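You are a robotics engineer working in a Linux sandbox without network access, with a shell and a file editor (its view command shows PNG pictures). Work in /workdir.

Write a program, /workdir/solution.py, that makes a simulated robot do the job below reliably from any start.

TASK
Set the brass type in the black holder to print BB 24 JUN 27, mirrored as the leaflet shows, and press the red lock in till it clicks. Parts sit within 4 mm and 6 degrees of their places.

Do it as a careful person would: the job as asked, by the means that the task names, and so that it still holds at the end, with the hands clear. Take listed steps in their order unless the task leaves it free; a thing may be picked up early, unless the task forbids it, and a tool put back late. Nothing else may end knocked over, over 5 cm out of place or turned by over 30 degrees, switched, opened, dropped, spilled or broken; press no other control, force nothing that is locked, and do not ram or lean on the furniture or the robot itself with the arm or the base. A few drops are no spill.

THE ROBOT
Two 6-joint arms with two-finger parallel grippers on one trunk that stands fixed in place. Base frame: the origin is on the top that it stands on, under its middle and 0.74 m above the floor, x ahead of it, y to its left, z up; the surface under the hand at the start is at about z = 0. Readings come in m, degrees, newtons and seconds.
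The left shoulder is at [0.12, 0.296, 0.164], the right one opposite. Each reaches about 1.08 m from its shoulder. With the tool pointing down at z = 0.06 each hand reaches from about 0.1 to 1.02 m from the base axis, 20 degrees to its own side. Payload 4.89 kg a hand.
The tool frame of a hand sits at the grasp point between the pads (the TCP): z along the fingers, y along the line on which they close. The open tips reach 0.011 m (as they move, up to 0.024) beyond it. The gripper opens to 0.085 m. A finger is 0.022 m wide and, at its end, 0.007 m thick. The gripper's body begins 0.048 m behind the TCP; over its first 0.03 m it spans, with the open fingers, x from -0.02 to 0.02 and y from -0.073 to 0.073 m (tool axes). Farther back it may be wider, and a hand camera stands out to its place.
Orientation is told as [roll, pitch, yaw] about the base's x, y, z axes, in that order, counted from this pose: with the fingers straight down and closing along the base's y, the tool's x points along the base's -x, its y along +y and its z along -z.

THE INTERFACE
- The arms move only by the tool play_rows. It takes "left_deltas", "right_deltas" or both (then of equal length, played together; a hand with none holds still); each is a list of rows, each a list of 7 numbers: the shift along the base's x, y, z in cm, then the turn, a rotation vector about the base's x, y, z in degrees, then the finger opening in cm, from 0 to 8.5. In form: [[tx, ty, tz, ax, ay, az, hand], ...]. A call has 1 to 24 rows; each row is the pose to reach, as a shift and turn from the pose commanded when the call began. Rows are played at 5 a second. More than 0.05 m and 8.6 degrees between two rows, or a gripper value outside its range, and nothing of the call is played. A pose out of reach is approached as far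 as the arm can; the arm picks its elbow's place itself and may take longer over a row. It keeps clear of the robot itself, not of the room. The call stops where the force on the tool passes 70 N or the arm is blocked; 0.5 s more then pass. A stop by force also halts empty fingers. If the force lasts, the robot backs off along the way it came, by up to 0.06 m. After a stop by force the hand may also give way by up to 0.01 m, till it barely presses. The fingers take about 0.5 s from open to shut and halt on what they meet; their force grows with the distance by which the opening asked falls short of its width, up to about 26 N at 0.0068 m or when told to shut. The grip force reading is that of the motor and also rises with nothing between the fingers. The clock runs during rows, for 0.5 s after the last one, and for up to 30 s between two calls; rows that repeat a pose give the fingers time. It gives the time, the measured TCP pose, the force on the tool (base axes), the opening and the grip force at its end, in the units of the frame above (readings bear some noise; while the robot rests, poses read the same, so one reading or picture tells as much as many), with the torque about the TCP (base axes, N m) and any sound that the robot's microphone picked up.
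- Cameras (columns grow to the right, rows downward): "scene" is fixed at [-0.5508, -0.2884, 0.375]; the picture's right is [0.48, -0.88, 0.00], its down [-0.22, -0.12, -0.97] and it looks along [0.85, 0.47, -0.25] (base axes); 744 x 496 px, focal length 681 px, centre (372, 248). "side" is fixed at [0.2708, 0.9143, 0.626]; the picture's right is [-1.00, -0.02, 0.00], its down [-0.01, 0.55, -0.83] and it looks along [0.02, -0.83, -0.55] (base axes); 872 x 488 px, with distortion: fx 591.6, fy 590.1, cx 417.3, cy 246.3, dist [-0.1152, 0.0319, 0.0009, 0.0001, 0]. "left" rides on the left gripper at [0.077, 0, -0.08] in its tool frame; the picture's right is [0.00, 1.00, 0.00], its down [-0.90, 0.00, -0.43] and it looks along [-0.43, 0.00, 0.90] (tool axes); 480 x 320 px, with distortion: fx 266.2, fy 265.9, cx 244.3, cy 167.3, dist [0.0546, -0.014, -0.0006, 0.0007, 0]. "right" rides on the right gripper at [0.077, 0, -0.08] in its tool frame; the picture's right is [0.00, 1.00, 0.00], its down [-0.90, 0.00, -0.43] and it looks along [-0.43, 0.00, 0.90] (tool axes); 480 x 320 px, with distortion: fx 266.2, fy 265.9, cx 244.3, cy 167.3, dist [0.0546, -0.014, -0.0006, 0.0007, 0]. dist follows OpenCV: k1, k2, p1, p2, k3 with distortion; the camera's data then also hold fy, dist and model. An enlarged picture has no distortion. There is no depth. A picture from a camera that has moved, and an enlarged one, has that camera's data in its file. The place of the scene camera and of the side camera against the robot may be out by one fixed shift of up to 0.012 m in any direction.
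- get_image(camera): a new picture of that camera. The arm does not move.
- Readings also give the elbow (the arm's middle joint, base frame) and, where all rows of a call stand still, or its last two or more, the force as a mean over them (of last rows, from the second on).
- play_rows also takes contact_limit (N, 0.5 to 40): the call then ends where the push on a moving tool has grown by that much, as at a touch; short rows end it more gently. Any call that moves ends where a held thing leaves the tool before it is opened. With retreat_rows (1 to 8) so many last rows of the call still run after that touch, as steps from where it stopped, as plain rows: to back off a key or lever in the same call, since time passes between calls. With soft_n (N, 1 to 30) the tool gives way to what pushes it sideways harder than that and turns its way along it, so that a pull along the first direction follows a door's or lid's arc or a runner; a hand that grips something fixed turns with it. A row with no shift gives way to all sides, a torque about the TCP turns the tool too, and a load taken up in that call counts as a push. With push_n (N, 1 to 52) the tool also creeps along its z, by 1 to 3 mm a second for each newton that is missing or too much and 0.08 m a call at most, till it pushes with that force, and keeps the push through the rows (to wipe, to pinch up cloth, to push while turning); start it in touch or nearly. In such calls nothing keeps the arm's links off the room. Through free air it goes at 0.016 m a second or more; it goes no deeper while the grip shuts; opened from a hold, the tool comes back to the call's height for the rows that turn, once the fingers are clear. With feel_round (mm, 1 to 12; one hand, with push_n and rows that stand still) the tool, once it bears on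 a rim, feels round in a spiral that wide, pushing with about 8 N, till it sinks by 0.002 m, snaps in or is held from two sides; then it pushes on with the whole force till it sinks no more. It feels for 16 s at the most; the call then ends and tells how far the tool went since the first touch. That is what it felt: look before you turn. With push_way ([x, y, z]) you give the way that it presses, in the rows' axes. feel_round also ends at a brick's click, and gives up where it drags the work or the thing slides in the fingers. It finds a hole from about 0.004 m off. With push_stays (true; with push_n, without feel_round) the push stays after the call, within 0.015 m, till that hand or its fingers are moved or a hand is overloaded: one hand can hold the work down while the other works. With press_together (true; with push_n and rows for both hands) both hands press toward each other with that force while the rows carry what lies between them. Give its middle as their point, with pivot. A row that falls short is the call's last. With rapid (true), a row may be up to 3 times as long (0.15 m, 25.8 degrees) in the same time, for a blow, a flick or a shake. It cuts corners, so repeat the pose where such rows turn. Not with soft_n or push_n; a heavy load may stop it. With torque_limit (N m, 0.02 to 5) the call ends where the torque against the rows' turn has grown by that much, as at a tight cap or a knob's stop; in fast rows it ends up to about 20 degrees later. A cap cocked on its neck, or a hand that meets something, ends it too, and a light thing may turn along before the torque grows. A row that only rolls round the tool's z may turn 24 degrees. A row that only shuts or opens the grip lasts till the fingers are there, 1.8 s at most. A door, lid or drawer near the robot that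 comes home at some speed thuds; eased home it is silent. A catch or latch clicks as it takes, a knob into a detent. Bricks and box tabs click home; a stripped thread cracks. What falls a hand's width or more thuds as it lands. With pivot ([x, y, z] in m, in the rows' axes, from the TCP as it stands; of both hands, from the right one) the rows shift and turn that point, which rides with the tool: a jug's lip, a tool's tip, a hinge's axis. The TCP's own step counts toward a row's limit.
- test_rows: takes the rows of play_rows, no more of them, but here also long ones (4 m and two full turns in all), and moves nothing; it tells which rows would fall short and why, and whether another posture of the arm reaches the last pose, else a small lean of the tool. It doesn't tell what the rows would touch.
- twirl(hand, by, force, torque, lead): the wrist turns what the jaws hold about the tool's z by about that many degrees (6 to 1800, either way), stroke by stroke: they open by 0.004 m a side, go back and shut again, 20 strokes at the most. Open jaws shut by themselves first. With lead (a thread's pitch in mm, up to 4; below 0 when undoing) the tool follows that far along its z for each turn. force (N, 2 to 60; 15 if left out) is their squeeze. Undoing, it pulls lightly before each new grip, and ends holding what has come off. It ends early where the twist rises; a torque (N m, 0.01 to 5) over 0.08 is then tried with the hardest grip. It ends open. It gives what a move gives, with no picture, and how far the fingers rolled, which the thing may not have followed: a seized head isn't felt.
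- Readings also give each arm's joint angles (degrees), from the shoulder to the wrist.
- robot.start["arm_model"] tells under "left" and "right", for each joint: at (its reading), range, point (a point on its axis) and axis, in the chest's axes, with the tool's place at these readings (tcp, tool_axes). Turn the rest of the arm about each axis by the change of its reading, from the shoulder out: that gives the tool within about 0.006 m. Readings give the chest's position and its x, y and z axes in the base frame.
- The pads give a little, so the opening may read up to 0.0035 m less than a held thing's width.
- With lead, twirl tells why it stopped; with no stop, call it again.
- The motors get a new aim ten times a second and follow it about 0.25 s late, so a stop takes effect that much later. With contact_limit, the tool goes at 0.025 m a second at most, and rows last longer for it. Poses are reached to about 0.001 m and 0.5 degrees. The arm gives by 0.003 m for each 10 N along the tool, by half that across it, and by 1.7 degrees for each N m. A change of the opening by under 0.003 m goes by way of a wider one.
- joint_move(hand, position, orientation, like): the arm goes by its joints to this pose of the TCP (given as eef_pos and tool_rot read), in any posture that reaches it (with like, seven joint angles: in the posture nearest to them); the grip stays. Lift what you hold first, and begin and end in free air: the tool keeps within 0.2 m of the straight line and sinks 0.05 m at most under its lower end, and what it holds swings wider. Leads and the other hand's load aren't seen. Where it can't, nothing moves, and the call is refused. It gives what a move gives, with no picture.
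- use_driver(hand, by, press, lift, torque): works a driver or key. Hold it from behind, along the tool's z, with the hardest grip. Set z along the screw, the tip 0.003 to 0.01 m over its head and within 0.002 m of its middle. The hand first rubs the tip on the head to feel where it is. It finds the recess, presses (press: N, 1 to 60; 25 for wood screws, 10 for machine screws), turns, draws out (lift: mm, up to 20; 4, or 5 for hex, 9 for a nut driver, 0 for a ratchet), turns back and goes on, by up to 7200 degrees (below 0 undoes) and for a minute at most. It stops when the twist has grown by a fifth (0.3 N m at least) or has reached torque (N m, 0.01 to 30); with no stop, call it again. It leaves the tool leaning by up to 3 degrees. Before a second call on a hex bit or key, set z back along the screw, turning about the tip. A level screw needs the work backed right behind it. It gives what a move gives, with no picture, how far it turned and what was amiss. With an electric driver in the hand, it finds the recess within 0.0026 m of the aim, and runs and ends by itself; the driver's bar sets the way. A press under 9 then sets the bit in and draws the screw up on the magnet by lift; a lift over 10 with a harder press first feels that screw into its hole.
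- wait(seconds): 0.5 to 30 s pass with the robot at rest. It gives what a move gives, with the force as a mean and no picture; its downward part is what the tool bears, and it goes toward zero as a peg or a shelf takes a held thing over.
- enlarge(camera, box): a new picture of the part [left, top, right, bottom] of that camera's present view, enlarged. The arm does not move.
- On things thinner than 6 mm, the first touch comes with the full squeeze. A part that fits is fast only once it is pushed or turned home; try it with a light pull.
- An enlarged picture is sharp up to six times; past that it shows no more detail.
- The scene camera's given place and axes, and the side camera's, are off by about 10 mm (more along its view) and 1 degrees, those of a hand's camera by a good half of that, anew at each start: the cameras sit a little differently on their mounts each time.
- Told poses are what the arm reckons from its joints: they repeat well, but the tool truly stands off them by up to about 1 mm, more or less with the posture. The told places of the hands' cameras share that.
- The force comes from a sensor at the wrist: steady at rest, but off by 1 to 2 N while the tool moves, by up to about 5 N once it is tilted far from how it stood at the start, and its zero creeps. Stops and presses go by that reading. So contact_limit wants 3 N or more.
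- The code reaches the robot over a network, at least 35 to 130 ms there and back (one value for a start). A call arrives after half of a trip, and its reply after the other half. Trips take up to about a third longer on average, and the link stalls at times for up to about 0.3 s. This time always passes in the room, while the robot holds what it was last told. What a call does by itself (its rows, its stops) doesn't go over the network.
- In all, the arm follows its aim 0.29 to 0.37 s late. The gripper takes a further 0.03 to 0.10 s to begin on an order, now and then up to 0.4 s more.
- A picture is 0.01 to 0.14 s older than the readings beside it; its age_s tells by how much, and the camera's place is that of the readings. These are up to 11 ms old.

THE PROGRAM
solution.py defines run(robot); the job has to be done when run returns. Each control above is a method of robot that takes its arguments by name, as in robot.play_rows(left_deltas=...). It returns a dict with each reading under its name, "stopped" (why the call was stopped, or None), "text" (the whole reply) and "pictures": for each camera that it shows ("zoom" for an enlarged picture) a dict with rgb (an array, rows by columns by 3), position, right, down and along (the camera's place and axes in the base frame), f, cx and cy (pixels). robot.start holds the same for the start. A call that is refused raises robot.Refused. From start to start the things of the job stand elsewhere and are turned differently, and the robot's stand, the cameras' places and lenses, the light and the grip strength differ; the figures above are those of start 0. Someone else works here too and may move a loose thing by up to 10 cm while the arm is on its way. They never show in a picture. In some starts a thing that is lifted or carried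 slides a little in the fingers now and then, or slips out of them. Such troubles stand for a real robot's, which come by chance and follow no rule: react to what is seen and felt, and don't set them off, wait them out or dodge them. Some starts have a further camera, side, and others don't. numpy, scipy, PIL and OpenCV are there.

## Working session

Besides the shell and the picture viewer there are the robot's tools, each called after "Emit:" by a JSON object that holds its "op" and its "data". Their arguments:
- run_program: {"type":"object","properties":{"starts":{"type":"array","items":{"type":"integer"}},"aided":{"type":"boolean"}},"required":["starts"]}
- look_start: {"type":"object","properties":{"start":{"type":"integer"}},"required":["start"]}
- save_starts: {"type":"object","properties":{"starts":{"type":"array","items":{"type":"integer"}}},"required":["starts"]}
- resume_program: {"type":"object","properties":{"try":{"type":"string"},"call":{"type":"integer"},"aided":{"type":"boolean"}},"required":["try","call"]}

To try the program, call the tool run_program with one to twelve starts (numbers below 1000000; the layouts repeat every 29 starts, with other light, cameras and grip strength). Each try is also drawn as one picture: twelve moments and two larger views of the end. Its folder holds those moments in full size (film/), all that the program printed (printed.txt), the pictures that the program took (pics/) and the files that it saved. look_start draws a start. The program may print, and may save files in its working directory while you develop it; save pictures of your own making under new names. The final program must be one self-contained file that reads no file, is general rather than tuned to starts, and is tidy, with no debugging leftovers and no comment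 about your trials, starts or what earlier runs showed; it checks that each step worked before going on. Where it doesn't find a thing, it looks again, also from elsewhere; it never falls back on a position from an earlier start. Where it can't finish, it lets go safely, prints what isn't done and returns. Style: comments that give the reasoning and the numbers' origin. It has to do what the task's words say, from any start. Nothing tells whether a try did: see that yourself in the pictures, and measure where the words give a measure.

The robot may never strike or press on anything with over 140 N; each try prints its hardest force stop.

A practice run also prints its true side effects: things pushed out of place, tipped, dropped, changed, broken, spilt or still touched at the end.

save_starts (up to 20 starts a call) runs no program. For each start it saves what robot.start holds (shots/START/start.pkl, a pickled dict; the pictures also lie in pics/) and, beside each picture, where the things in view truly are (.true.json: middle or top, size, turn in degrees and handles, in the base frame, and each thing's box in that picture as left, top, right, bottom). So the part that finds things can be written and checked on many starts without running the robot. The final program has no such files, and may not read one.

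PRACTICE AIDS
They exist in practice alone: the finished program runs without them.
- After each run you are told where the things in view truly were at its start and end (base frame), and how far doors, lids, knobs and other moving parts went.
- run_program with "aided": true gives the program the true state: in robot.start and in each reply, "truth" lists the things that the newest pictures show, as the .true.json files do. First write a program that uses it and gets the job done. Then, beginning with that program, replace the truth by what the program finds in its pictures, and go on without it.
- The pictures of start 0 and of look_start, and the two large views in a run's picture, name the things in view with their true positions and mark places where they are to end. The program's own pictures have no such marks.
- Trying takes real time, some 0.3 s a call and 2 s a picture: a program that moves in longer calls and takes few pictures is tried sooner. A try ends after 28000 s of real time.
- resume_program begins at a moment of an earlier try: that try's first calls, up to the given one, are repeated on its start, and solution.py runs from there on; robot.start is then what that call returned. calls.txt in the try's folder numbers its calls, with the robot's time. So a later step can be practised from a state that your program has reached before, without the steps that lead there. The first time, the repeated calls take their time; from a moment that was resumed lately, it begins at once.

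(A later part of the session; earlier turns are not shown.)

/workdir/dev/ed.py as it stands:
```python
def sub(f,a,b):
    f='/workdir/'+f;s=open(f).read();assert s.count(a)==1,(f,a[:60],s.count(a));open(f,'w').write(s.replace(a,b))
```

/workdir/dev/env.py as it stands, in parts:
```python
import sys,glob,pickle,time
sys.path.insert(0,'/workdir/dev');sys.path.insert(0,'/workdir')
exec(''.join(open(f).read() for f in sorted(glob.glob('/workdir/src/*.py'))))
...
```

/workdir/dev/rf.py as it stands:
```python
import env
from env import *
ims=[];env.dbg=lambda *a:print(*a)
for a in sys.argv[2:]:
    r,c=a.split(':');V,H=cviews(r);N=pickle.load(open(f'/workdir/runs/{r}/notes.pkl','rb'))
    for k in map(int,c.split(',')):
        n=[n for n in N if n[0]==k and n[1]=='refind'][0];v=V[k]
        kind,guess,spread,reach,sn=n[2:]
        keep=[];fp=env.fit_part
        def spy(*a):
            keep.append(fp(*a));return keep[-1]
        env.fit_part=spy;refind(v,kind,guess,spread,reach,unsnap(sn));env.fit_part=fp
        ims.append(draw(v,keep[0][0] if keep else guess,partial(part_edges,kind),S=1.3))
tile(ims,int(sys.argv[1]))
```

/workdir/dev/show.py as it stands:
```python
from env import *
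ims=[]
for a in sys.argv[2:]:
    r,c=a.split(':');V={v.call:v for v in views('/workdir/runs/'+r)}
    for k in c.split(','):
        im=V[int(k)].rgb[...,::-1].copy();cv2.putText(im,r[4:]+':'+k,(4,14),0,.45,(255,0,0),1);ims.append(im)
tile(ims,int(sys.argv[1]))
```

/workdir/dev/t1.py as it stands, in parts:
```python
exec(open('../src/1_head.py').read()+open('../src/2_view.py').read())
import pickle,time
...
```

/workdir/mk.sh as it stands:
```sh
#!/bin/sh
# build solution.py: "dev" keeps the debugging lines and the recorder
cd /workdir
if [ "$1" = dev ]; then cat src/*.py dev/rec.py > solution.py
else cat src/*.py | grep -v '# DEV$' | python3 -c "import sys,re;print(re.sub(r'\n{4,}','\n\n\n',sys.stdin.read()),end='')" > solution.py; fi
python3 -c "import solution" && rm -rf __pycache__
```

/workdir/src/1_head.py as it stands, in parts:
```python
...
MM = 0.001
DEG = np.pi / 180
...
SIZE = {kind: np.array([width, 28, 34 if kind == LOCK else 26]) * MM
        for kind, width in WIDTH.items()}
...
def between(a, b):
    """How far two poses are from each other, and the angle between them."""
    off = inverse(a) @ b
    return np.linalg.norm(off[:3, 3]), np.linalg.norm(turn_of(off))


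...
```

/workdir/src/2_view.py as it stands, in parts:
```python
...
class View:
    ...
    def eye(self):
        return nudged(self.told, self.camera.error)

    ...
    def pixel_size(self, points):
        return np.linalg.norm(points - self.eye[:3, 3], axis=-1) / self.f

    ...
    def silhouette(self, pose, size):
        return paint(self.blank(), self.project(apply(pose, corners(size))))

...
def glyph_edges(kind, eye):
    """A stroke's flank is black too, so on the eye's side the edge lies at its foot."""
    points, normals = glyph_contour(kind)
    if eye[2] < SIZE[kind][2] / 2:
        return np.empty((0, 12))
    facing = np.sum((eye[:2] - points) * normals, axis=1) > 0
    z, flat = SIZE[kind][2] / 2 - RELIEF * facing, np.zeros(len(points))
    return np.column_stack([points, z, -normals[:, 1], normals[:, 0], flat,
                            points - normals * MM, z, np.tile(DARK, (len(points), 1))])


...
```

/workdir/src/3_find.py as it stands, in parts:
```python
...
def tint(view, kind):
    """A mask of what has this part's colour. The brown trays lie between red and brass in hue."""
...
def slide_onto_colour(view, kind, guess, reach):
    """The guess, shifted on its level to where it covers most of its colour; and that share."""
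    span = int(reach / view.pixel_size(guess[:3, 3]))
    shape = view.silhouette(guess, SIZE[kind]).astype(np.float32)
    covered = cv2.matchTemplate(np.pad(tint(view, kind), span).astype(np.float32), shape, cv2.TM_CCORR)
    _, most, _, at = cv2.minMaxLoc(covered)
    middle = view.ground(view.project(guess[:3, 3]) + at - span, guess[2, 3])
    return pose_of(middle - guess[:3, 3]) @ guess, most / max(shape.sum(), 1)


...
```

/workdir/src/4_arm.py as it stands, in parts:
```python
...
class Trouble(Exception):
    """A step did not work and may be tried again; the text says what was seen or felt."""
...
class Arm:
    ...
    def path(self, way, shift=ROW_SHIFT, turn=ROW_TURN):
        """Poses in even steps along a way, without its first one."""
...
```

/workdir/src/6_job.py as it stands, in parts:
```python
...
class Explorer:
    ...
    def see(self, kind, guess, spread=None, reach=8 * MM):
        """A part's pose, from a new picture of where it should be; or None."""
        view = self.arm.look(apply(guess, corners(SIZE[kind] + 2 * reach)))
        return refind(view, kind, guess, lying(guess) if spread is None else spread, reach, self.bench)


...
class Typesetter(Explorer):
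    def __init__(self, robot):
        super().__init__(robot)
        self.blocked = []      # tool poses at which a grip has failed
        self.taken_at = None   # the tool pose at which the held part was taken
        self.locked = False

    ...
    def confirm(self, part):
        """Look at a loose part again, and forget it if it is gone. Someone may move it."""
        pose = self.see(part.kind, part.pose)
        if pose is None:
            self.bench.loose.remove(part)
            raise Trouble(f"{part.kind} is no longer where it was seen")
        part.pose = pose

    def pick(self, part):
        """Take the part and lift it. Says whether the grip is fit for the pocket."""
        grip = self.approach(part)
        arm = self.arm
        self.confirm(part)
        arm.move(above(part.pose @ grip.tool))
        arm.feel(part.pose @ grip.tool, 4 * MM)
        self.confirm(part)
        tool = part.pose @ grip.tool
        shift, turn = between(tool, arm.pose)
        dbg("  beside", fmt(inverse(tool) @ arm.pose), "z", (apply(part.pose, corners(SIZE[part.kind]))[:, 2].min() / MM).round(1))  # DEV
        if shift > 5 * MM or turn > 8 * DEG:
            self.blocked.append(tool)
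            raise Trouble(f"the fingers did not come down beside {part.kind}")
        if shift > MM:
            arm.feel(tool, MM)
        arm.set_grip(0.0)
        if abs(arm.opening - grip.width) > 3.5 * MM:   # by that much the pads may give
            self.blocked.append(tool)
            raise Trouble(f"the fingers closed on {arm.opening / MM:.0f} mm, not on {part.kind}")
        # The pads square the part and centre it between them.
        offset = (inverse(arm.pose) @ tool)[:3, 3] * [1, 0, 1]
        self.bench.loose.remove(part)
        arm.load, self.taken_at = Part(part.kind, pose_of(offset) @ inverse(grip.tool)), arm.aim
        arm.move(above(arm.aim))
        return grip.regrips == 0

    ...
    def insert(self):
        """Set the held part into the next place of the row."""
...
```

Emit:
{"op": "run_program", "data": {"starts": [8,12,13,14,15,16,17,18,19,20]}}

```text
start 8: the program ran to its end; ended at 410 s after 563 calls; force stops 0; side effects: none; picture: runs/026_start8/film.png
truly, at the start (base frame, m): figure seven type slug middle [0.461, 0.352, 0.013], turned -26.0 degrees; figure two type slug middle [0.211, 0.035, 0.013], turned -126.0 degrees; june type slug middle [0.42, 0.085, 0.013], turned -156.0 degrees; figure four type slug middle [0.404, 0.153, 0.013], turned -105.0 degrees; figure two type slug middle [0.137, 0.241, 0.013], turned 128.0 degrees; best before type slug middle [0.17, -0.326, 0.013], turned 73.0 degrees; type lock middle [0.138, -0.122, 0.017], turned -11.0 degrees; leaflet middle [0.607, 0.168, 0.133], turned -96.0 degrees; figure three type slug middle [0.36, 0.37, 0.018], turned -92.0 degrees; figure five type slug middle [0.29, 0.435, 0.018], turned -88.0 degrees; figure tray middle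 [0.325, 0.37, 0.006], turned -90.0 degrees; july type slug middle [0.29, -0.125, 0.018], turned -88.0 degrees; word tray middle [0.325, -0.17, 0.006], turned -90.0 degrees; january type slug middle [0.36, -0.215, 0.018], turned -87.0 degrees
truly, at the end (base frame, m): figure seven type slug middle [0.325, 0.173, 0.029], turned -90.0 degrees; figure two type slug middle [0.325, 0.156, 0.029], turned -90.0 degrees; june type slug middle [0.325, 0.126, 0.029], turned -90.0 degrees; figure four type slug middle [0.325, 0.096, 0.029], turned -90.0 degrees; figure two type slug middle [0.325, 0.08, 0.029], turned -90.0 degrees; best before type slug middle [0.325, 0.056, 0.029], turned -90.0 degrees; type lock middle [0.325, 0.029, 0.033], turned -90.0 degrees; figure five type slug middle [0.29, 0.435, 0.018], turned -88.0 degrees; figure three type slug middle [0.36, 0.37, 0.018], turned -92.0 degrees; figure tray middle [0.325, 0.37, 0.006], turned -90.0 degrees
Trying again: BB is no longer where it was seen.
The holder prints BB 24 JUN 27 and the lock has clicked.
calls 563 cpu 26.9 time 409.9

start 12: the program ran to its end; ended at 399 s after 349 calls; force stops 0; side effects: none; picture: runs/026_start12/film.png
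truly, at the start (base frame, m): figure seven type slug middle [0.17, -0.11, 0.013], turned 129.0 degrees; figure two type slug middle [0.242, 0.243, 0.018], turned 45.0 degrees; june type slug middle [0.083, -0.217, 0.013], turned 151.0 degrees; figure four type slug middle [0.3, 0.151, 0.018], turned -79.0 degrees; figure two type slug middle [0.449, 0.118, 0.013], turned -176.0 degrees; best before type slug middle [0.453, -0.107, 0.013], turned -23.0 degrees; type lock middle [0.451, -0.015, 0.017], turned -62.0 degrees; leaflet middle [0.613, 0.058, 0.133], turned -98.0 degrees; january type slug middle [0.36, -0.315, 0.018], turned -87.0 degrees; figure three type slug middle [0.319, 0.244, 0.018], turned -113.0 degrees; word tray middle [0.325, -0.27, 0.006], turned -90.0 degrees
truly, at the end (base frame, m): figure seven type slug middle [0.325, 0.072, 0.029], turned -90.0 degrees; figure two type slug middle [0.325, -0.021, 0.029], turned -90.0 degrees; june type slug middle [0.325, 0.026, 0.029], turned -90.0 degrees; figure four type slug middle [0.325, -0.004, 0.029], turned -90.0 degrees; figure two type slug middle [0.325, 0.055, 0.029], turned -90.0 degrees; best before type slug middle [0.325, -0.044, 0.029], turned -90.0 degrees; type lock middle [0.325, -0.071, 0.033], turned 89.0 degrees; january type slug middle [0.36, -0.315, 0.018], turned -87.0 degrees; figure five type slug middle [0.276, 0.33, 0.018], turned -109.0 degrees
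Trying again: 2 is no longer where it was seen.
Trying again: 2 slipped out of the fingers.
The holder prints BB 24 JUN 27 and the lock has clicked.
calls 349 cpu 19.4 time 398.5

start 13: the program ran to its end; ended at 318 s after 276 calls; force stops 0; side effects: none; picture: runs/026_start13/film.png
truly, at the start (base frame, m): figure seven type slug middle [0.131, 0.119, 0.013], turned -14.0 degrees; figure two type slug middle [0.434, 0.071, 0.013], turned -160.0 degrees; june type slug middle [0.44, -0.049, 0.013], turned -81.0 degrees; figure four type slug middle [0.131, 0.034, 0.013], turned -152.0 degrees; figure two type slug middle [0.383, -0.067, 0.013], turned 8.0 degrees; best before type slug middle [0.198, -0.068, 0.013], turned -141.0 degrees; type lock middle [0.435, 0.001, 0.017], turned 88.0 degrees; leaflet middle [0.584, -0.075, 0.133], turned -93.0 degrees; figure three type slug middle [0.36, 0.27, 0.018], turned -92.0 degrees; figure tray middle [0.325, 0.27, 0.006], turned -90.0 degrees; figure five type slug middle [0.29, 0.335, 0.018], turned -88.0 degrees; january type slug middle [0.36, -0.315, 0.018], turned -87.0 degrees; word tray middle [0.325, -0.27, 0.006], turned -90.0 degrees; july type slug middle [0.29, -0.225, 0.018], turned -88.0 degrees
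truly, at the end (base frame, m): figure seven type slug middle [0.325, 0.073, 0.029], turned -90.0 degrees; figure two type slug middle [0.325, 0.056, 0.029], turned -90.0 degrees; june type slug middle [0.325, 0.026, 0.029], turned -90.0 degrees; figure four type slug middle [0.325, -0.005, 0.029], turned -90.0 degrees; figure two type slug middle [0.325, -0.021, 0.029], turned -90.0 degrees; best before type slug middle [0.325, -0.045, 0.029], turned -90.0 degrees; type lock middle [0.325, -0.071, 0.033], turned -90.0 degrees; figure five type slug middle [0.29, 0.335, 0.018], turned -88.0 degrees; january type slug middle [0.36, -0.315, 0.018], turned -87.0 degrees; figure three type slug middle [0.36, 0.27, 0.018], turned -92.0 degrees
Trying again: 4 is no longer where it was seen.
The holder prints BB 24 JUN 27 and the lock has clicked.
calls 276 cpu 17.6 time 318.3

start 14: the program ran to its end; ended at 311 s after 262 calls; force stops 0; side effects: none; picture: runs/026_start14/film.png
truly, at the start (base frame, m): figure seven type slug middle [0.436, 0.099, 0.013], turned 167.0 degrees; figure two type slug middle [0.437, 0.155, 0.013], turned -127.0 degrees; june type slug middle [0.202, -0.01, 0.013], turned 179.0 degrees; figure four type slug middle [0.444, 0.386, 0.013], turned -164.0 degrees; figure two type slug middle [0.254, 0.169, 0.018], turned 87.0 degrees; best before type slug middle [0.167, -0.127, 0.013], turned -159.0 degrees; type lock middle [0.417, -0.034, 0.017], turned 33.0 degrees; leaflet middle [0.595, -0.057, 0.133], turned -86.0 degrees; figure three type slug middle [0.31, 0.261, 0.018], turned -77.0 degrees; figure tray middle [0.277, 0.252, 0.006], turned -75.0 degrees; figure five type slug middle [0.226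, 0.305, 0.018], turned -73.0 degrees; january type slug middle [0.36, -0.315, 0.018], turned -87.0 degrees; word tray middle [0.325, -0.27, 0.006], turned -90.0 degrees; july type slug middle [0.29, -0.225, 0.018], turned -88.0 degrees
truly, at the end (base frame, m): figure seven type slug middle [0.325, 0.073, 0.029], turned -90.0 degrees; figure two type slug middle [0.325, -0.021, 0.029], turned -90.0 degrees; june type slug middle [0.325, 0.026, 0.029], turned -90.0 degrees; figure four type slug middle [0.325, -0.004, 0.029], turned -90.0 degrees; figure two type slug middle [0.325, 0.056, 0.029], turned -90.0 degrees; best before type slug middle [0.325, -0.044, 0.029], turned -90.0 degrees; type lock middle [0.325, -0.071, 0.033], turned -90.0 degrees; january type slug middle [0.36, -0.315, 0.018], turned -87.0 degrees
Trying again: lock is no longer where it was seen.
The holder prints BB 24 JUN 27 and the lock has clicked.
calls 262 cpu 16.5 time 311.1

start 15: the program ran to its end; ended at 1521 s after 1166 calls; force stops 0; side effects: none; picture: runs/026_start15/film.png
truly, at the start (base frame, m): figure seven type slug middle [0.252, 0.03, 0.013], turned -84.0 degrees; figure two type slug middle [0.424, 0.041, 0.013], turned 109.0 degrees; june type slug middle [0.241, -0.071, 0.013], turned 74.0 degrees; figure four type slug middle [0.429, 0.116, 0.013], turned 95.0 degrees; figure two type slug middle [0.457, 0.268, 0.013], turned 78.0 degrees; best before type slug middle [0.472, -0.166, 0.013], turned 79.0 degrees; type lock middle [0.204, -0.235, 0.017], turned 158.0 degrees; figure three type slug middle [0.36, 0.27, 0.018], turned -92.0 degrees; january type slug middle [0.36, -0.315, 0.018], turned -87.0 degrees; figure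 tray middle [0.325, 0.27, 0.006], turned -90.0 degrees; leaflet middle [0.619, -0.042, 0.133], turned -85.0 degrees; figure five type slug middle [0.29, 0.335, 0.018], turned -88.0 degrees; word tray middle [0.325, -0.27, 0.006], turned -90.0 degrees; july type slug middle [0.29, -0.225, 0.018], turned -88.0 degrees
truly, at the end (base frame, m): figure seven type slug middle [0.325, 0.073, 0.029], turned -90.0 degrees; figure two type slug middle [0.325, 0.056, 0.029], turned -90.0 degrees; june type slug middle [0.325, 0.026, 0.029], turned -90.0 degrees; figure four type slug middle [0.401, -0.02, 0.008], turned -160.0 degrees; figure two type slug middle [0.457, 0.268, 0.013], turned 78.0 degrees; best before type slug middle [0.472, -0.166, 0.013], turned 79.0 degrees; type lock middle [0.204, -0.235, 0.017], turned 158.0 degrees; figure five type slug middle [0.29, 0.335, 0.018], turned -88.0 degrees; january type slug middle [0.36, -0.315, 0.018], turned -87.0 degrees; figure three type slug middle [0.36, 0.27, 0.018], turned -92.0 degrees
Trying again: 2 slipped out of the fingers.
Trying again: 4 slipped out of the fingers.
Trying again: 4 is no longer where it was seen.
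Trying again: 4 is no longer where it was seen.
Trying again: 4 is no longer where it was seen.
Trying again: 4 is no longer where it was seen.
Trying again: 4 is no longer where it was seen.
Trying again: 4 is no longer where it was seen.
Trying again: 4 is no longer where it was seen.
Trying again: 4 is no longer where it was seen.
Trying again: 4 is no longer where it was seen.
Trying again: 4 is no longer where it was seen.
Trying again: 4 is no longer where it was seen.
Trying again: 4 is no longer where it was seen.
Trying again: 4 is no longer where it was seen.
Trying again: 4 is no longer where it was seen.
Trying again: 4 is no longer where it was seen.
Trying again: 4 is no longer where it was seen.
Trying again: 4 is no longer where it was seen.
Trying again: 4 is no longer where it was seen.
Trying again: 4 is no longer where it was seen.
Trying again: 4 is no longer where it was seen.
Trying again: 4 is no longer where it was seen.
Trying again: 4 is no longer where it was seen.
Trying again: 4 is no longer where it was seen.
Giving up: too many steps have failed.
Not done: still to be set are 4, 2, BB, lock.
calls 1166 cpu 87.0 time 1521.0

start 16: the program ran to its end; ended at 425 s after 451 calls; force stops 0; side effects: none; picture: runs/026_start16/film.png
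truly, at the start (base frame, m): figure seven type slug middle [0.154, 0.031, 0.013], turned 104.0 degrees; figure two type slug middle [0.129, 0.12, 0.013], turned -66.0 degrees; june type slug middle [0.24, -0.041, 0.013], turned 142.0 degrees; figure four type slug middle [0.147, 0.3, 0.013], turned -92.0 degrees; figure two type slug middle [0.449, 0.08, 0.013], turned 27.0 degrees; best before type slug middle [0.436, -0.307, 0.013], turned -172.0 degrees; type lock middle [0.463, -0.005, 0.017], turned 10.0 degrees; leaflet middle [0.613, -0.05, 0.133], turned -94.0 degrees; january type slug middle [0.36, -0.315, 0.018], turned -87.0 degrees; word tray middle [0.325, -0.27, 0.006], turned -90.0 degrees; july type slug middle [0.29, -0.225, 0.018], turned -88.0 degrees; figure three type slug middle [0.36, 0.27, 0.018], turned -92.0 degrees; figure tray middle [0.325, 0.27, 0.006], turned -90.0 degrees; figure five type slug middle [0.29, 0.335, 0.018], turned -88.0 degrees
truly, at the end (base frame, m): figure seven type slug middle [0.325, 0.073, 0.029], turned -90.0 degrees; figure two type slug middle [0.325, -0.021, 0.029], turned -90.0 degrees; june type slug middle [0.325, 0.026, 0.029], turned -90.0 degrees; figure four type slug middle [0.325, -0.004, 0.029], turned -90.0 degrees; figure two type slug middle [0.325, 0.056, 0.029], turned -90.0 degrees; best before type slug middle [0.325, -0.044, 0.029], turned -90.0 degrees; type lock middle [0.325, -0.071, 0.033], turned -90.0 degrees; figure five type slug middle [0.29, 0.335, 0.018], turned -88.0 degrees; january type slug middle [0.36, -0.315, 0.018], turned -87.0 degrees; figure three type slug middle [0.36, 0.27, 0.018], turned -92.0 degrees
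Trying again: 7 slipped out of the fingers.
Trying again: 2 is no longer where it was seen.
The holder prints BB 24 JUN 27 and the lock has clicked.
calls 451 cpu 23.2 time 424.5

start 17: the program ran to its end; ended at 1531 s after 1312 calls; force stops 0; side effects: none; picture: runs/026_start17/film.png
truly, at the start (base frame, m): figure seven type slug middle [0.147, 0.062, 0.013], turned -173.0 degrees; figure two type slug middle [0.468, 0.154, 0.013], turned 22.0 degrees; june type slug middle [0.09, -0.23, 0.013], turned 96.0 degrees; figure four type slug middle [0.556, 0.354, 0.013], turned 172.0 degrees; figure two type slug middle [0.226, 0.114, 0.013], turned 164.0 degrees; best before type slug middle [0.389, -0.055, 0.018], turned -104.0 degrees; type lock middle [0.416, 0.2, 0.017], turned -165.0 degrees; leaflet middle [0.607, 0.103, 0.133], turned -93.0 degrees; january type slug middle [0.401, -0.189, 0.018], turned -91.0 degrees; word tray middle [0.369, -0.142, 0.006], turned -94.0 degrees; july type slug middle [0.337, -0.095, 0.018], turned -92.0 degrees; figure three type slug middle [0.36, 0.37, 0.018], turned -92.0 degrees
truly, at the end (base frame, m): figure seven type slug middle [0.325, 0.173, 0.029], turned -90.0 degrees; figure two type slug middle [0.401, 0.119, 0.008], turned -126.0 degrees; june type slug middle [0.325, 0.126, 0.029], turned -90.0 degrees; figure four type slug middle [0.325, 0.096, 0.029], turned -90.0 degrees; figure two type slug middle [0.325, 0.156, 0.029], turned -90.0 degrees; best before type slug middle [0.389, -0.055, 0.018], turned -104.0 degrees; type lock middle [0.408, 0.222, 0.017], turned -171.0 degrees; figure five type slug middle [0.29, 0.435, 0.018], turned -88.0 degrees; figure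 three type slug middle [0.36, 0.37, 0.018], turned -92.0 degrees; figure tray middle [0.325, 0.37, 0.006], turned -90.0 degrees
Trying again: JUN is no longer where it was seen.
Trying again: 2 slipped out of the fingers.
Trying again: 2 slipped out of the fingers.
Trying again: 2 is no longer where it was seen.
Trying again: 2 is no longer where it was seen.
Trying again: 2 is no longer where it was seen.
Trying again: 2 is no longer where it was seen.
Trying again: 2 is no longer where it was seen.
Trying again: 2 is no longer where it was seen.
Trying again: 2 is no longer where it was seen.
Trying again: 2 is no longer where it was seen.
Trying again: 2 is no longer where it was seen.
Trying again: 2 is no longer where it was seen.
Trying again: 2 is no longer where it was seen.
Trying again: 2 is no longer where it was seen.
Trying again: 2 is no longer where it was seen.
Trying again: 2 is no longer where it was seen.
Trying again: 2 is no longer where it was seen.
Trying again: 2 is no longer where it was seen.
Trying again: 2 is no longer where it was seen.
Trying again: 2 is no longer where it was seen.
Trying again: 2 is no longer where it was seen.
Trying again: 2 is no longer where it was seen.
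Trying again: 2 is no longer where it was seen.
Trying again: 2 is no longer where it was seen.
Giving up: too many steps have failed.
Not done: still to be set are 2, BB, lock.
calls 1312 cpu 90.1 time 1531.0

start 18: the program ran to its end; ended at 298 s after 249 calls; force stops 0; side effects: none; picture: runs/026_start18/film.png
truly, at the start (base frame, m): figure seven type slug middle [0.494, 0.255, 0.013], turned 171.0 degrees; figure two type slug middle [0.296, 0.356, 0.018], turned -61.0 degrees; june type slug middle [0.447, 0.071, 0.013], turned -176.0 degrees; figure four type slug middle [0.565, 0.224, 0.013], turned 148.0 degrees; figure two type slug middle [0.215, 0.045, 0.013], turned 95.0 degrees; best before type slug middle [0.263, -0.184, 0.018], turned 97.0 degrees; type lock middle [0.162, 0.029, 0.017], turned 13.0 degrees; leaflet middle [0.612, -0.047, 0.133], turned -94.0 degrees; figure three type slug middle [0.28, 0.317, 0.018], turned -103.0 degrees; figure tray middle [0.246, 0.324, 0.006], turned -101.0 degrees; figure five type slug middle [0.224, 0.394, 0.018], turned -99.0 degrees; january type slug middle [0.219, -0.237, 0.018], turned -115.0 degrees; july type slug middle [0.2, -0.124, 0.018], turned -116.0 degrees; word tray middle [0.209, -0.181, 0.006], turned -118.0 degrees
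truly, at the end (base frame, m): figure seven type slug middle [0.325, 0.123, 0.029], turned -90.0 degrees; figure two type slug middle [0.325, 0.029, 0.029], turned -90.0 degrees; june type slug middle [0.325, 0.076, 0.029], turned -90.0 degrees; figure four type slug middle [0.325, 0.046, 0.029], turned -90.0 degrees; figure two type slug middle [0.325, 0.106, 0.029], turned -90.0 degrees; best before type slug middle [0.325, 0.006, 0.029], turned -90.0 degrees; type lock middle [0.325, -0.021, 0.033], turned -91.0 degrees; figure five type slug middle [0.224, 0.394, 0.018], turned -99.0 degrees; figure three type slug middle [0.28, 0.317, 0.018], turned -103.0 degrees; figure tray middle [0.246, 0.324, 0.006], turned -101.0 degrees
The holder prints BB 24 JUN 27 and the lock has clicked.
calls 249 cpu 15.8 time 298.3

start 19: the program ran to its end; ended at 347 s after 312 calls; force stops 0; side effects: none; picture: runs/026_start19/film.png
truly, at the start (base frame, m): figure seven type slug middle [0.202, 0.143, 0.013], turned 171.0 degrees; figure two type slug middle [0.413, 0.334, 0.018], turned -38.0 degrees; june type slug middle [0.19, 0.032, 0.013], turned 112.0 degrees; figure four type slug middle [0.445, 0.035, 0.013], turned -140.0 degrees; figure two type slug middle [0.239, -0.07, 0.013], turned 124.0 degrees; best before type slug middle [0.458, -0.117, 0.013], turned -176.0 degrees; type lock middle [0.135, -0.007, 0.017], turned 98.0 degrees; leaflet middle [0.6, -0.093, 0.133], turned -86.0 degrees; figure three type slug middle [0.397, 0.276, 0.018], turned -116.0 degrees; figure five type slug middle [0.361, 0.364, 0.018], turned -112.0 degrees; january type slug middle [0.36, -0.315, 0.018], turned -87.0 degrees; figure tray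 middle [0.366, 0.29, 0.006], turned -114.0 degrees; july type slug middle [0.29, -0.225, 0.018], turned -88.0 degrees; word tray middle [0.325, -0.27, 0.006], turned -90.0 degrees
truly, at the end (base frame, m): figure seven type slug middle [0.325, 0.073, 0.029], turned -90.0 degrees; figure two type slug middle [0.325, -0.02, 0.029], turned -90.0 degrees; june type slug middle [0.325, 0.026, 0.029], turned -90.0 degrees; figure four type slug middle [0.325, -0.004, 0.029], turned -90.0 degrees; figure two type slug middle [0.325, 0.056, 0.029], turned -90.0 degrees; best before type slug middle [0.325, -0.044, 0.029], turned -90.0 degrees; type lock middle [0.325, -0.071, 0.033], turned -90.0 degrees; figure five type slug middle [0.361, 0.364, 0.018], turned -112.0 degrees; january type slug middle [0.36, -0.315, 0.018], turned -87.0 degrees; figure three type slug middle [0.397, 0.276, 0.018], turned -116.0 degrees; figure tray middle [0.366, 0.29, 0.006], turned -114.0 degrees
Trying again: JUN slipped out of the fingers.
Trying again: lock is no longer where it was seen.
The holder prints BB 24 JUN 27 and the lock has clicked.
calls 312 cpu 19.0 time 347.4

start 20: the program ran to its end; ended at 372 s after 393 calls; force stops 0; side effects: none; picture: runs/026_start20/film.png
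truly, at the start (base frame, m): figure seven type slug middle [0.359, -0.079, 0.013], turned 84.0 degrees; figure two type slug middle [0.258, 0.362, 0.013], turned -50.0 degrees; june type slug middle [0.065, -0.182, 0.013], turned -16.0 degrees; figure four type slug middle [0.355, 0.179, 0.013], turned 7.0 degrees; figure two type slug middle [0.302, -0.019, 0.013], turned -165.0 degrees; best before type slug middle [0.322, -0.121, 0.013], turned 92.0 degrees; type lock middle [0.324, -0.183, 0.017], turned -149.0 degrees; leaflet middle [0.529, -0.018, 0.133], turned -99.0 degrees; january type slug middle [0.26, -0.415, 0.018], turned -87.0 degrees; figure three type slug middle [0.26, 0.17, 0.018], turned -92.0 degrees; figure tray middle [0.225, 0.17, 0.006], turned -90.0 degrees
truly, at the end (base frame, m): figure seven type slug middle [0.225, -0.027, 0.029], turned -90.0 degrees; figure two type slug middle [0.225, -0.121, 0.029], turned -90.0 degrees; june type slug middle [0.225, -0.074, 0.029], turned -90.0 degrees; figure four type slug middle [0.225, -0.104, 0.029], turned -90.0 degrees; figure two type slug middle [0.225, -0.044, 0.029], turned -90.0 degrees; best before type slug middle [0.225, -0.144, 0.029], turned -90.0 degrees; type lock middle [0.225, -0.171, 0.033], turned 90.0 degrees; january type slug middle [0.26, -0.415, 0.018], turned -87.0 degrees; word tray middle [0.225, -0.37, 0.006], turned -90.0 degrees
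Trying again: 2 is no longer where it was seen.
The holder prints BB 24 JUN 27 and the lock has clicked.
calls 393 cpu 20.3 time 371.8
```

```bash
cd /workdir; grep -n -A42 "4 slipped" runs/026_start15/dev.txt | cut -c1-170; echo;  grep -n "slipped\|longer" runs/026_start17/dev.txt | head -5
```

```text
77:[212] Trying again: 4 slipped out of the fingers.
78-[214] search ['4']
79-[219]   unread [(False, [381.0, 54.0])]
80-[242]   fallen 4 7 [0.34, 0.34, 0.89, 0.89, 1.23]
81-[242]   evidence [0.31, 0.31, 0.79, 0.53, 0.31, 0.31, 0.79, 0.53] 0.79
82-[242]   fallen 4 ([385.31, 58.66, 7.83], [-119.01, -16.17, -119.01]) [0.96 0.27 0.  ]
83-[246]   refind 7 0.93 0.91 ([0.9, -0.66, 0.7], [0.08, 0.26, 0.2])
84-[246]   at 7 ([0.9, -0.66, 0.7], [0.08, 0.26, 0.2]) 316.1
85-[247]   refind 2 0.93 0.84 ([1.1, -0.6, 0.54], [-0.04, 0.05, 0.25])
86-[247]   at 2 ([1.1, -0.6, 0.54], [-0.04, 0.05, 0.25]) 316.1
87-[248]   refind JUN 0.93 0.85 ([0.45, -0.14, -0.38], [0.19, 0.12, -0.2])
88-[248]   at JUN ([0.45, -0.14, -0.38], [0.19, 0.12, -0.2]) 316.1
89-[249]   refind 4 score 0.45 7
90-[250] pick 4 left 2 0 0.028 3
91-[252]   refind 4 0.93 0.93 ([0.82, 0.67, -0.56], [0.04, -0.51, 0.03])
92-[255]   refind 4 score 0.0 4
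93-[255] Trying again: 4 is no longer where it was seen.
94-[256] search ['4']
95-[261]   unread [(False, [423.0, -20.0])]
96-[284]   fallen 4 7 [0.28, 0.28, 0.88, 0.89, 1.18]
97-[284]   evidence [0.26, 0.48, 0.79, 0.51, 0.26, 0.48, 0.79, 0.51] 0.79
98-[284]   fallen 4 ([426.41, -23.72, 7.76], [-119.16, -15.9, -119.16]) [0.97 0.26 0.  ]
99-[288]   refind 7 0.94 0.89 ([1.0, -0.72, 0.7], [0.02, 0.25, 0.34])
100-[288]   at 7 ([1.0, -0.72, 0.7], [0.02, 0.25, 0.34]) 369.4
101-[289]   refind 2 0.94 0.83 ([1.17, -0.62, 0.47], [-0.01, -0.0, 0.31])
102-[289]   at 2 ([1.17, -0.62, 0.47], [-0.01, -0.0, 0.31]) 369.4
103-[290]   refind JUN 0.93 0.85 ([0.52, -0.23, -0.26], [0.26, 0.04, -0.21])
104-[290]   at JUN ([0.52, -0.23, -0.26], [0.26, 0.04, -0.21]) 369.4
105-[291]   refind 4 score 0.44 7
106-[292] pick 4 left 2 0 0.028 3
107-[294]   refind 4 0.94 0.83 ([1.03, 0.78, -0.19], [-0.27, -0.51, 0.02])
108-[297]   refind 4 0.94 1.0 ([-0.69, 0.05, 0.08], [0.05, -0.41, 0.01])
109-[297]   beside ([0.49, -0.2, -0.38], [0.22, -0.52, 0.27]) z -0.1
110-[300] aside ([400.0, -20.0, 8.0], [-90.73, -52.38, -90.73]) 3
111-[303]   stands ([0.32, -0.45, -0.41], [0.0, -0.0, 0.1]) [-0.4 -0.2  0.5]
112-[306] pick 4 left 1 45 0.028 3
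113-[308]   refind 4 score 0.34 4
114-[308] Trying again: 4 is no longer where it was seen.
115-[309] search ['4']
116-[314]   unread [(False, [401.0, -19.0])]
117-[337]   fallen 4 7 [0.3, 0.3, 0.85, 0.9, 1.23]
118-[337]   evidence [0.13, 0.42, 0.8, 0.58, 0.13, 0.42, 0.8, 0.58] 0.8
119-[337]   fallen 4 ([399.66, -19.75, 7.7], [-90.61, -52.49, -90.61]) [0.5  0.87 0.  ]

48:[178] Trying again: JUN is no longer where it was seen.
93:[306] Trying again: 2 slipped out of the fingers.
115:[355] Trying again: 2 slipped out of the fingers.
139:[406] Trying again: 2 is no longer where it was seen.
157:[449] Trying again: 2 is no longer where it was seen.
```

```bash
cd /workdir; sed -n 119,140p runs/026_start15/dev.txt | cut -c1-150; sed -n 130,141p runs/026_start17/dev.txt | cut -c1-150; cd dev; python3 rf.py 3 026_start15:294,308 026_start17:406; cp /tmp/a.png /tmp/b.png; python3 show.py 3 026_start15:294,308 026_start17:406; python3 -c "
import cv2,numpy as np
a=cv2.imread('/tmp/a.png');b=cv2.imread('/tmp/b.png');cv2.imwrite('/tmp/a.png',b)"
```

```text
[337]   fallen 4 ([399.66, -19.75, 7.7], [-90.61, -52.49, -90.61]) [0.5  0.87 0.  ]
[341]   refind 7 0.94 0.86 ([0.54, -0.62, 0.45], [0.03, 0.28, 0.45])
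[341]   at 7 ([0.54, -0.62, 0.45], [0.03, 0.28, 0.45]) 442.9
[342]   refind 2 0.93 0.82 ([0.84, -0.62, 0.58], [0.08, 0.01, 0.31])
[342]   at 2 ([0.84, -0.62, 0.58], [0.08, 0.01, 0.31]) 442.9
[343]   refind JUN 0.92 0.83 ([0.25, -0.31, -0.04], [0.15, 0.08, -0.18])
[343]   at JUN ([0.25, -0.31, -0.04], [0.15, 0.08, -0.18]) 442.9
[344]   refind 4 score 0.44 7
[345] pick 4 left 1 45 0.028 3
[347]   refind 4 score 0.34 4
[347] Trying again: 4 is no longer where it was seen.
[348] search ['4']
[353]   unread [(False, [397.0, -23.0])]
[376]   fallen 4 7 [0.26, 0.26, 0.86, 0.9, 1.23]
[376]   evidence [0.09, 0.31, 0.81, 0.54, 0.08, 0.31, 0.81, 0.54] 0.81
[376]   fallen 4 ([399.69, -19.75, 7.78], [-90.6, -52.51, -90.6]) [0.5  0.87 0.  ]
[380]   refind 7 0.94 0.88 ([1.11, -0.56, 0.74], [0.04, 0.23, 0.47])
[380]   at 7 ([1.11, -0.56, 0.74], [0.04, 0.23, 0.47]) 493.7
[381]   refind 2 0.94 0.83 ([1.26, -0.58, 0.52], [-0.02, 0.03, 0.24])
[381]   at 2 ([1.26, -0.58, 0.52], [-0.02, 0.03, 0.24]) 493.7
[382]   refind JUN 0.93 0.85 ([0.67, -0.02, -0.35], [0.33, 0.01, -0.26])
[382]   at JUN ([0.67, -0.02, -0.35], [0.33, 0.01, -0.26]) 493.7
[387] pick 2 left 2 15 0.026000000000000006 3
[389]   refind 2 0.93 0.91 ([0.75, -0.67, -0.55], [-0.29, 0.0, -0.15])
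[392]   refind 2 0.94 0.85 ([-0.68, -0.61, -0.14], [0.02, -0.01, -0.53])
[392]   beside ([0.23, 0.37, 0.79], [-0.15, 0.58, -0.18]) z 0.2
[395] aside ([400.0, 120.0, 8.0], [-46.72, 80.93, 46.72]) 3
[398]   stands ([-0.71, 0.06, -0.52], [0.05, 0.2, 0.19]) [-0.4  0.6  1.1]
[401] pick 2 left 1 45 0.028 3
[403]   refind 2 0.89 0.55 ([-1.2, -1.0, -1.74], [0.51, 0.34, 0.09])
[406]   refind 2 0.87 0.46 ([1.14, -0.17, -0.16], [-0.05, 0.25, 0.05])
[406] Trying again: 2 is no longer where it was seen.
[407] search ['2']
[412]   unread [(False, [396.0, 120.0])]
  refind 4 0.94 0.83 ([1.04, 0.77, -0.18], [-0.28, -0.51, 0.02])
  refind 4 score 0.34 4
  refind 2 0.87 0.47 ([1.09, -0.18, -0.16], [-0.05, 0.28, 0.04])
```

View /tmp/a.png

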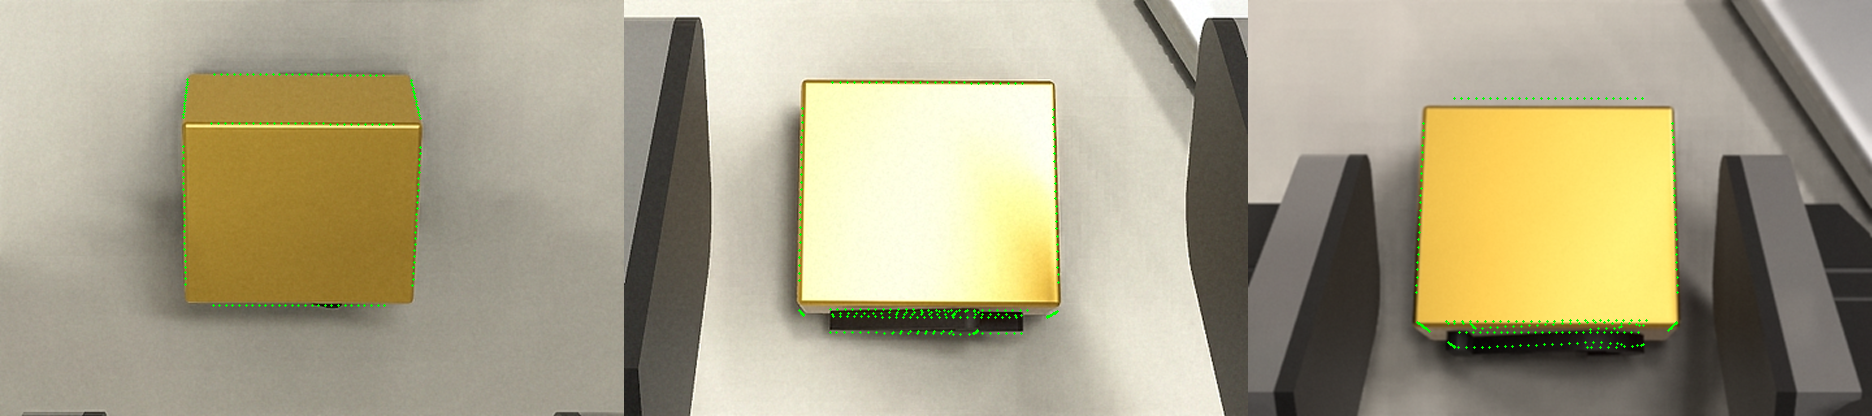

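```bash
cd /workdir; cat > /tmp/e.py <<'E'
import sys;sys.path.insert(0,'/workdir/dev')
from ed import sub
sub('src/2_view.py','''    if eye[2] < SIZE[kind][2] / 2:
        return''','''    if eye[2] - SIZE[kind][2] / 2 < 0.35 * np.linalg.norm(eye):   # the strokes hide each other
        return''')
sub('src/3_find.py','''    """The guess, shifted on its level to where it covers most of its colour; and that share."""
    span = int(reach / view.pixel_size(guess[:3, 3]))
    shape = view.silhouette(guess, SIZE[kind]).astype(np.float32)
    covered = cv2.matchTemplate(np.pad(tint(view, kind), span).astype(np.float32), shape, cv2.TM_CCORR)
''','''    """The guess, shifted on its level to where it covers most of its colour; and that share."""
    span = int(reach / view.pixel_size(guess[:3, 3]))
    shape = view.silhouette(guess, SIZE[kind]).astype(np.float32)
    # A face that mirrors the light shows white. That counts too, but is not enough by itself.
    colour = np.maximum(tint(view, kind), 0.55 * (view.rgb[..., 0] >= 250))
    covered = cv2.matchTemplate(np.pad(colour, span).astype(np.float32), shape, cv2.TM_CCORR)
''')
sub('src/6_job.py','''        pose = self.see(part.kind, part.pose)
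        if pose is None:
            self.bench.loose.remove(part)
            raise Trouble(f"{part.kind} is no longer where it was seen")
        part.pose = pose
''','''        pose = self.see(part.kind, part.pose)
        if pose is not None:
            part.pose = pose
        elif not any(between(part.pose, other)[0] < 4 * MM for other in self.missed):
            # If the search finds it at this very place, the view was at fault.
            self.missed.append(part.pose)
            self.bench.loose.remove(part)
            raise Trouble(f"{part.kind} is no longer where it was seen")
''')
sub('src/6_job.py','''        self.taken_at = None   # the''','''        self.missed = []       # poses at which a part was looked for in vain
        self.taken_at = None   # the''')
sub('src/6_job.py','''        if shift > 5 * MM or turn > 8 * DEG:
''','''        self.bench.loose.remove(part)   # if the grip fails, the part has to be found anew
        if shift > 5 * MM or turn > 8 * DEG:
''')
sub('src/6_job.py','''        self.bench.loose.remove(part)
        arm.load, self''','''        arm.load, self''')
E
python3 /tmp/e.py; cd dev; python3 rf.py 3 026_start15:294,308 026_start17:403,406; cd ..; ./mk.sh dev
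```

```text
  refind 4 0.94 0.83 ([1.04, 0.77, -0.18], [-0.28, -0.51, 0.02])
  refind 4 0.65 0.83 ([2.59, 0.06, -0.86], [-0.33, -0.56, -0.0])
  refind 2 0.89 0.63 ([-1.13, -1.03, -1.63], [0.64, 0.18, -0.01])
  refind 2 0.87 0.5 ([0.91, -0.19, -1.12], [-0.02, 0.09, -0.02])
```

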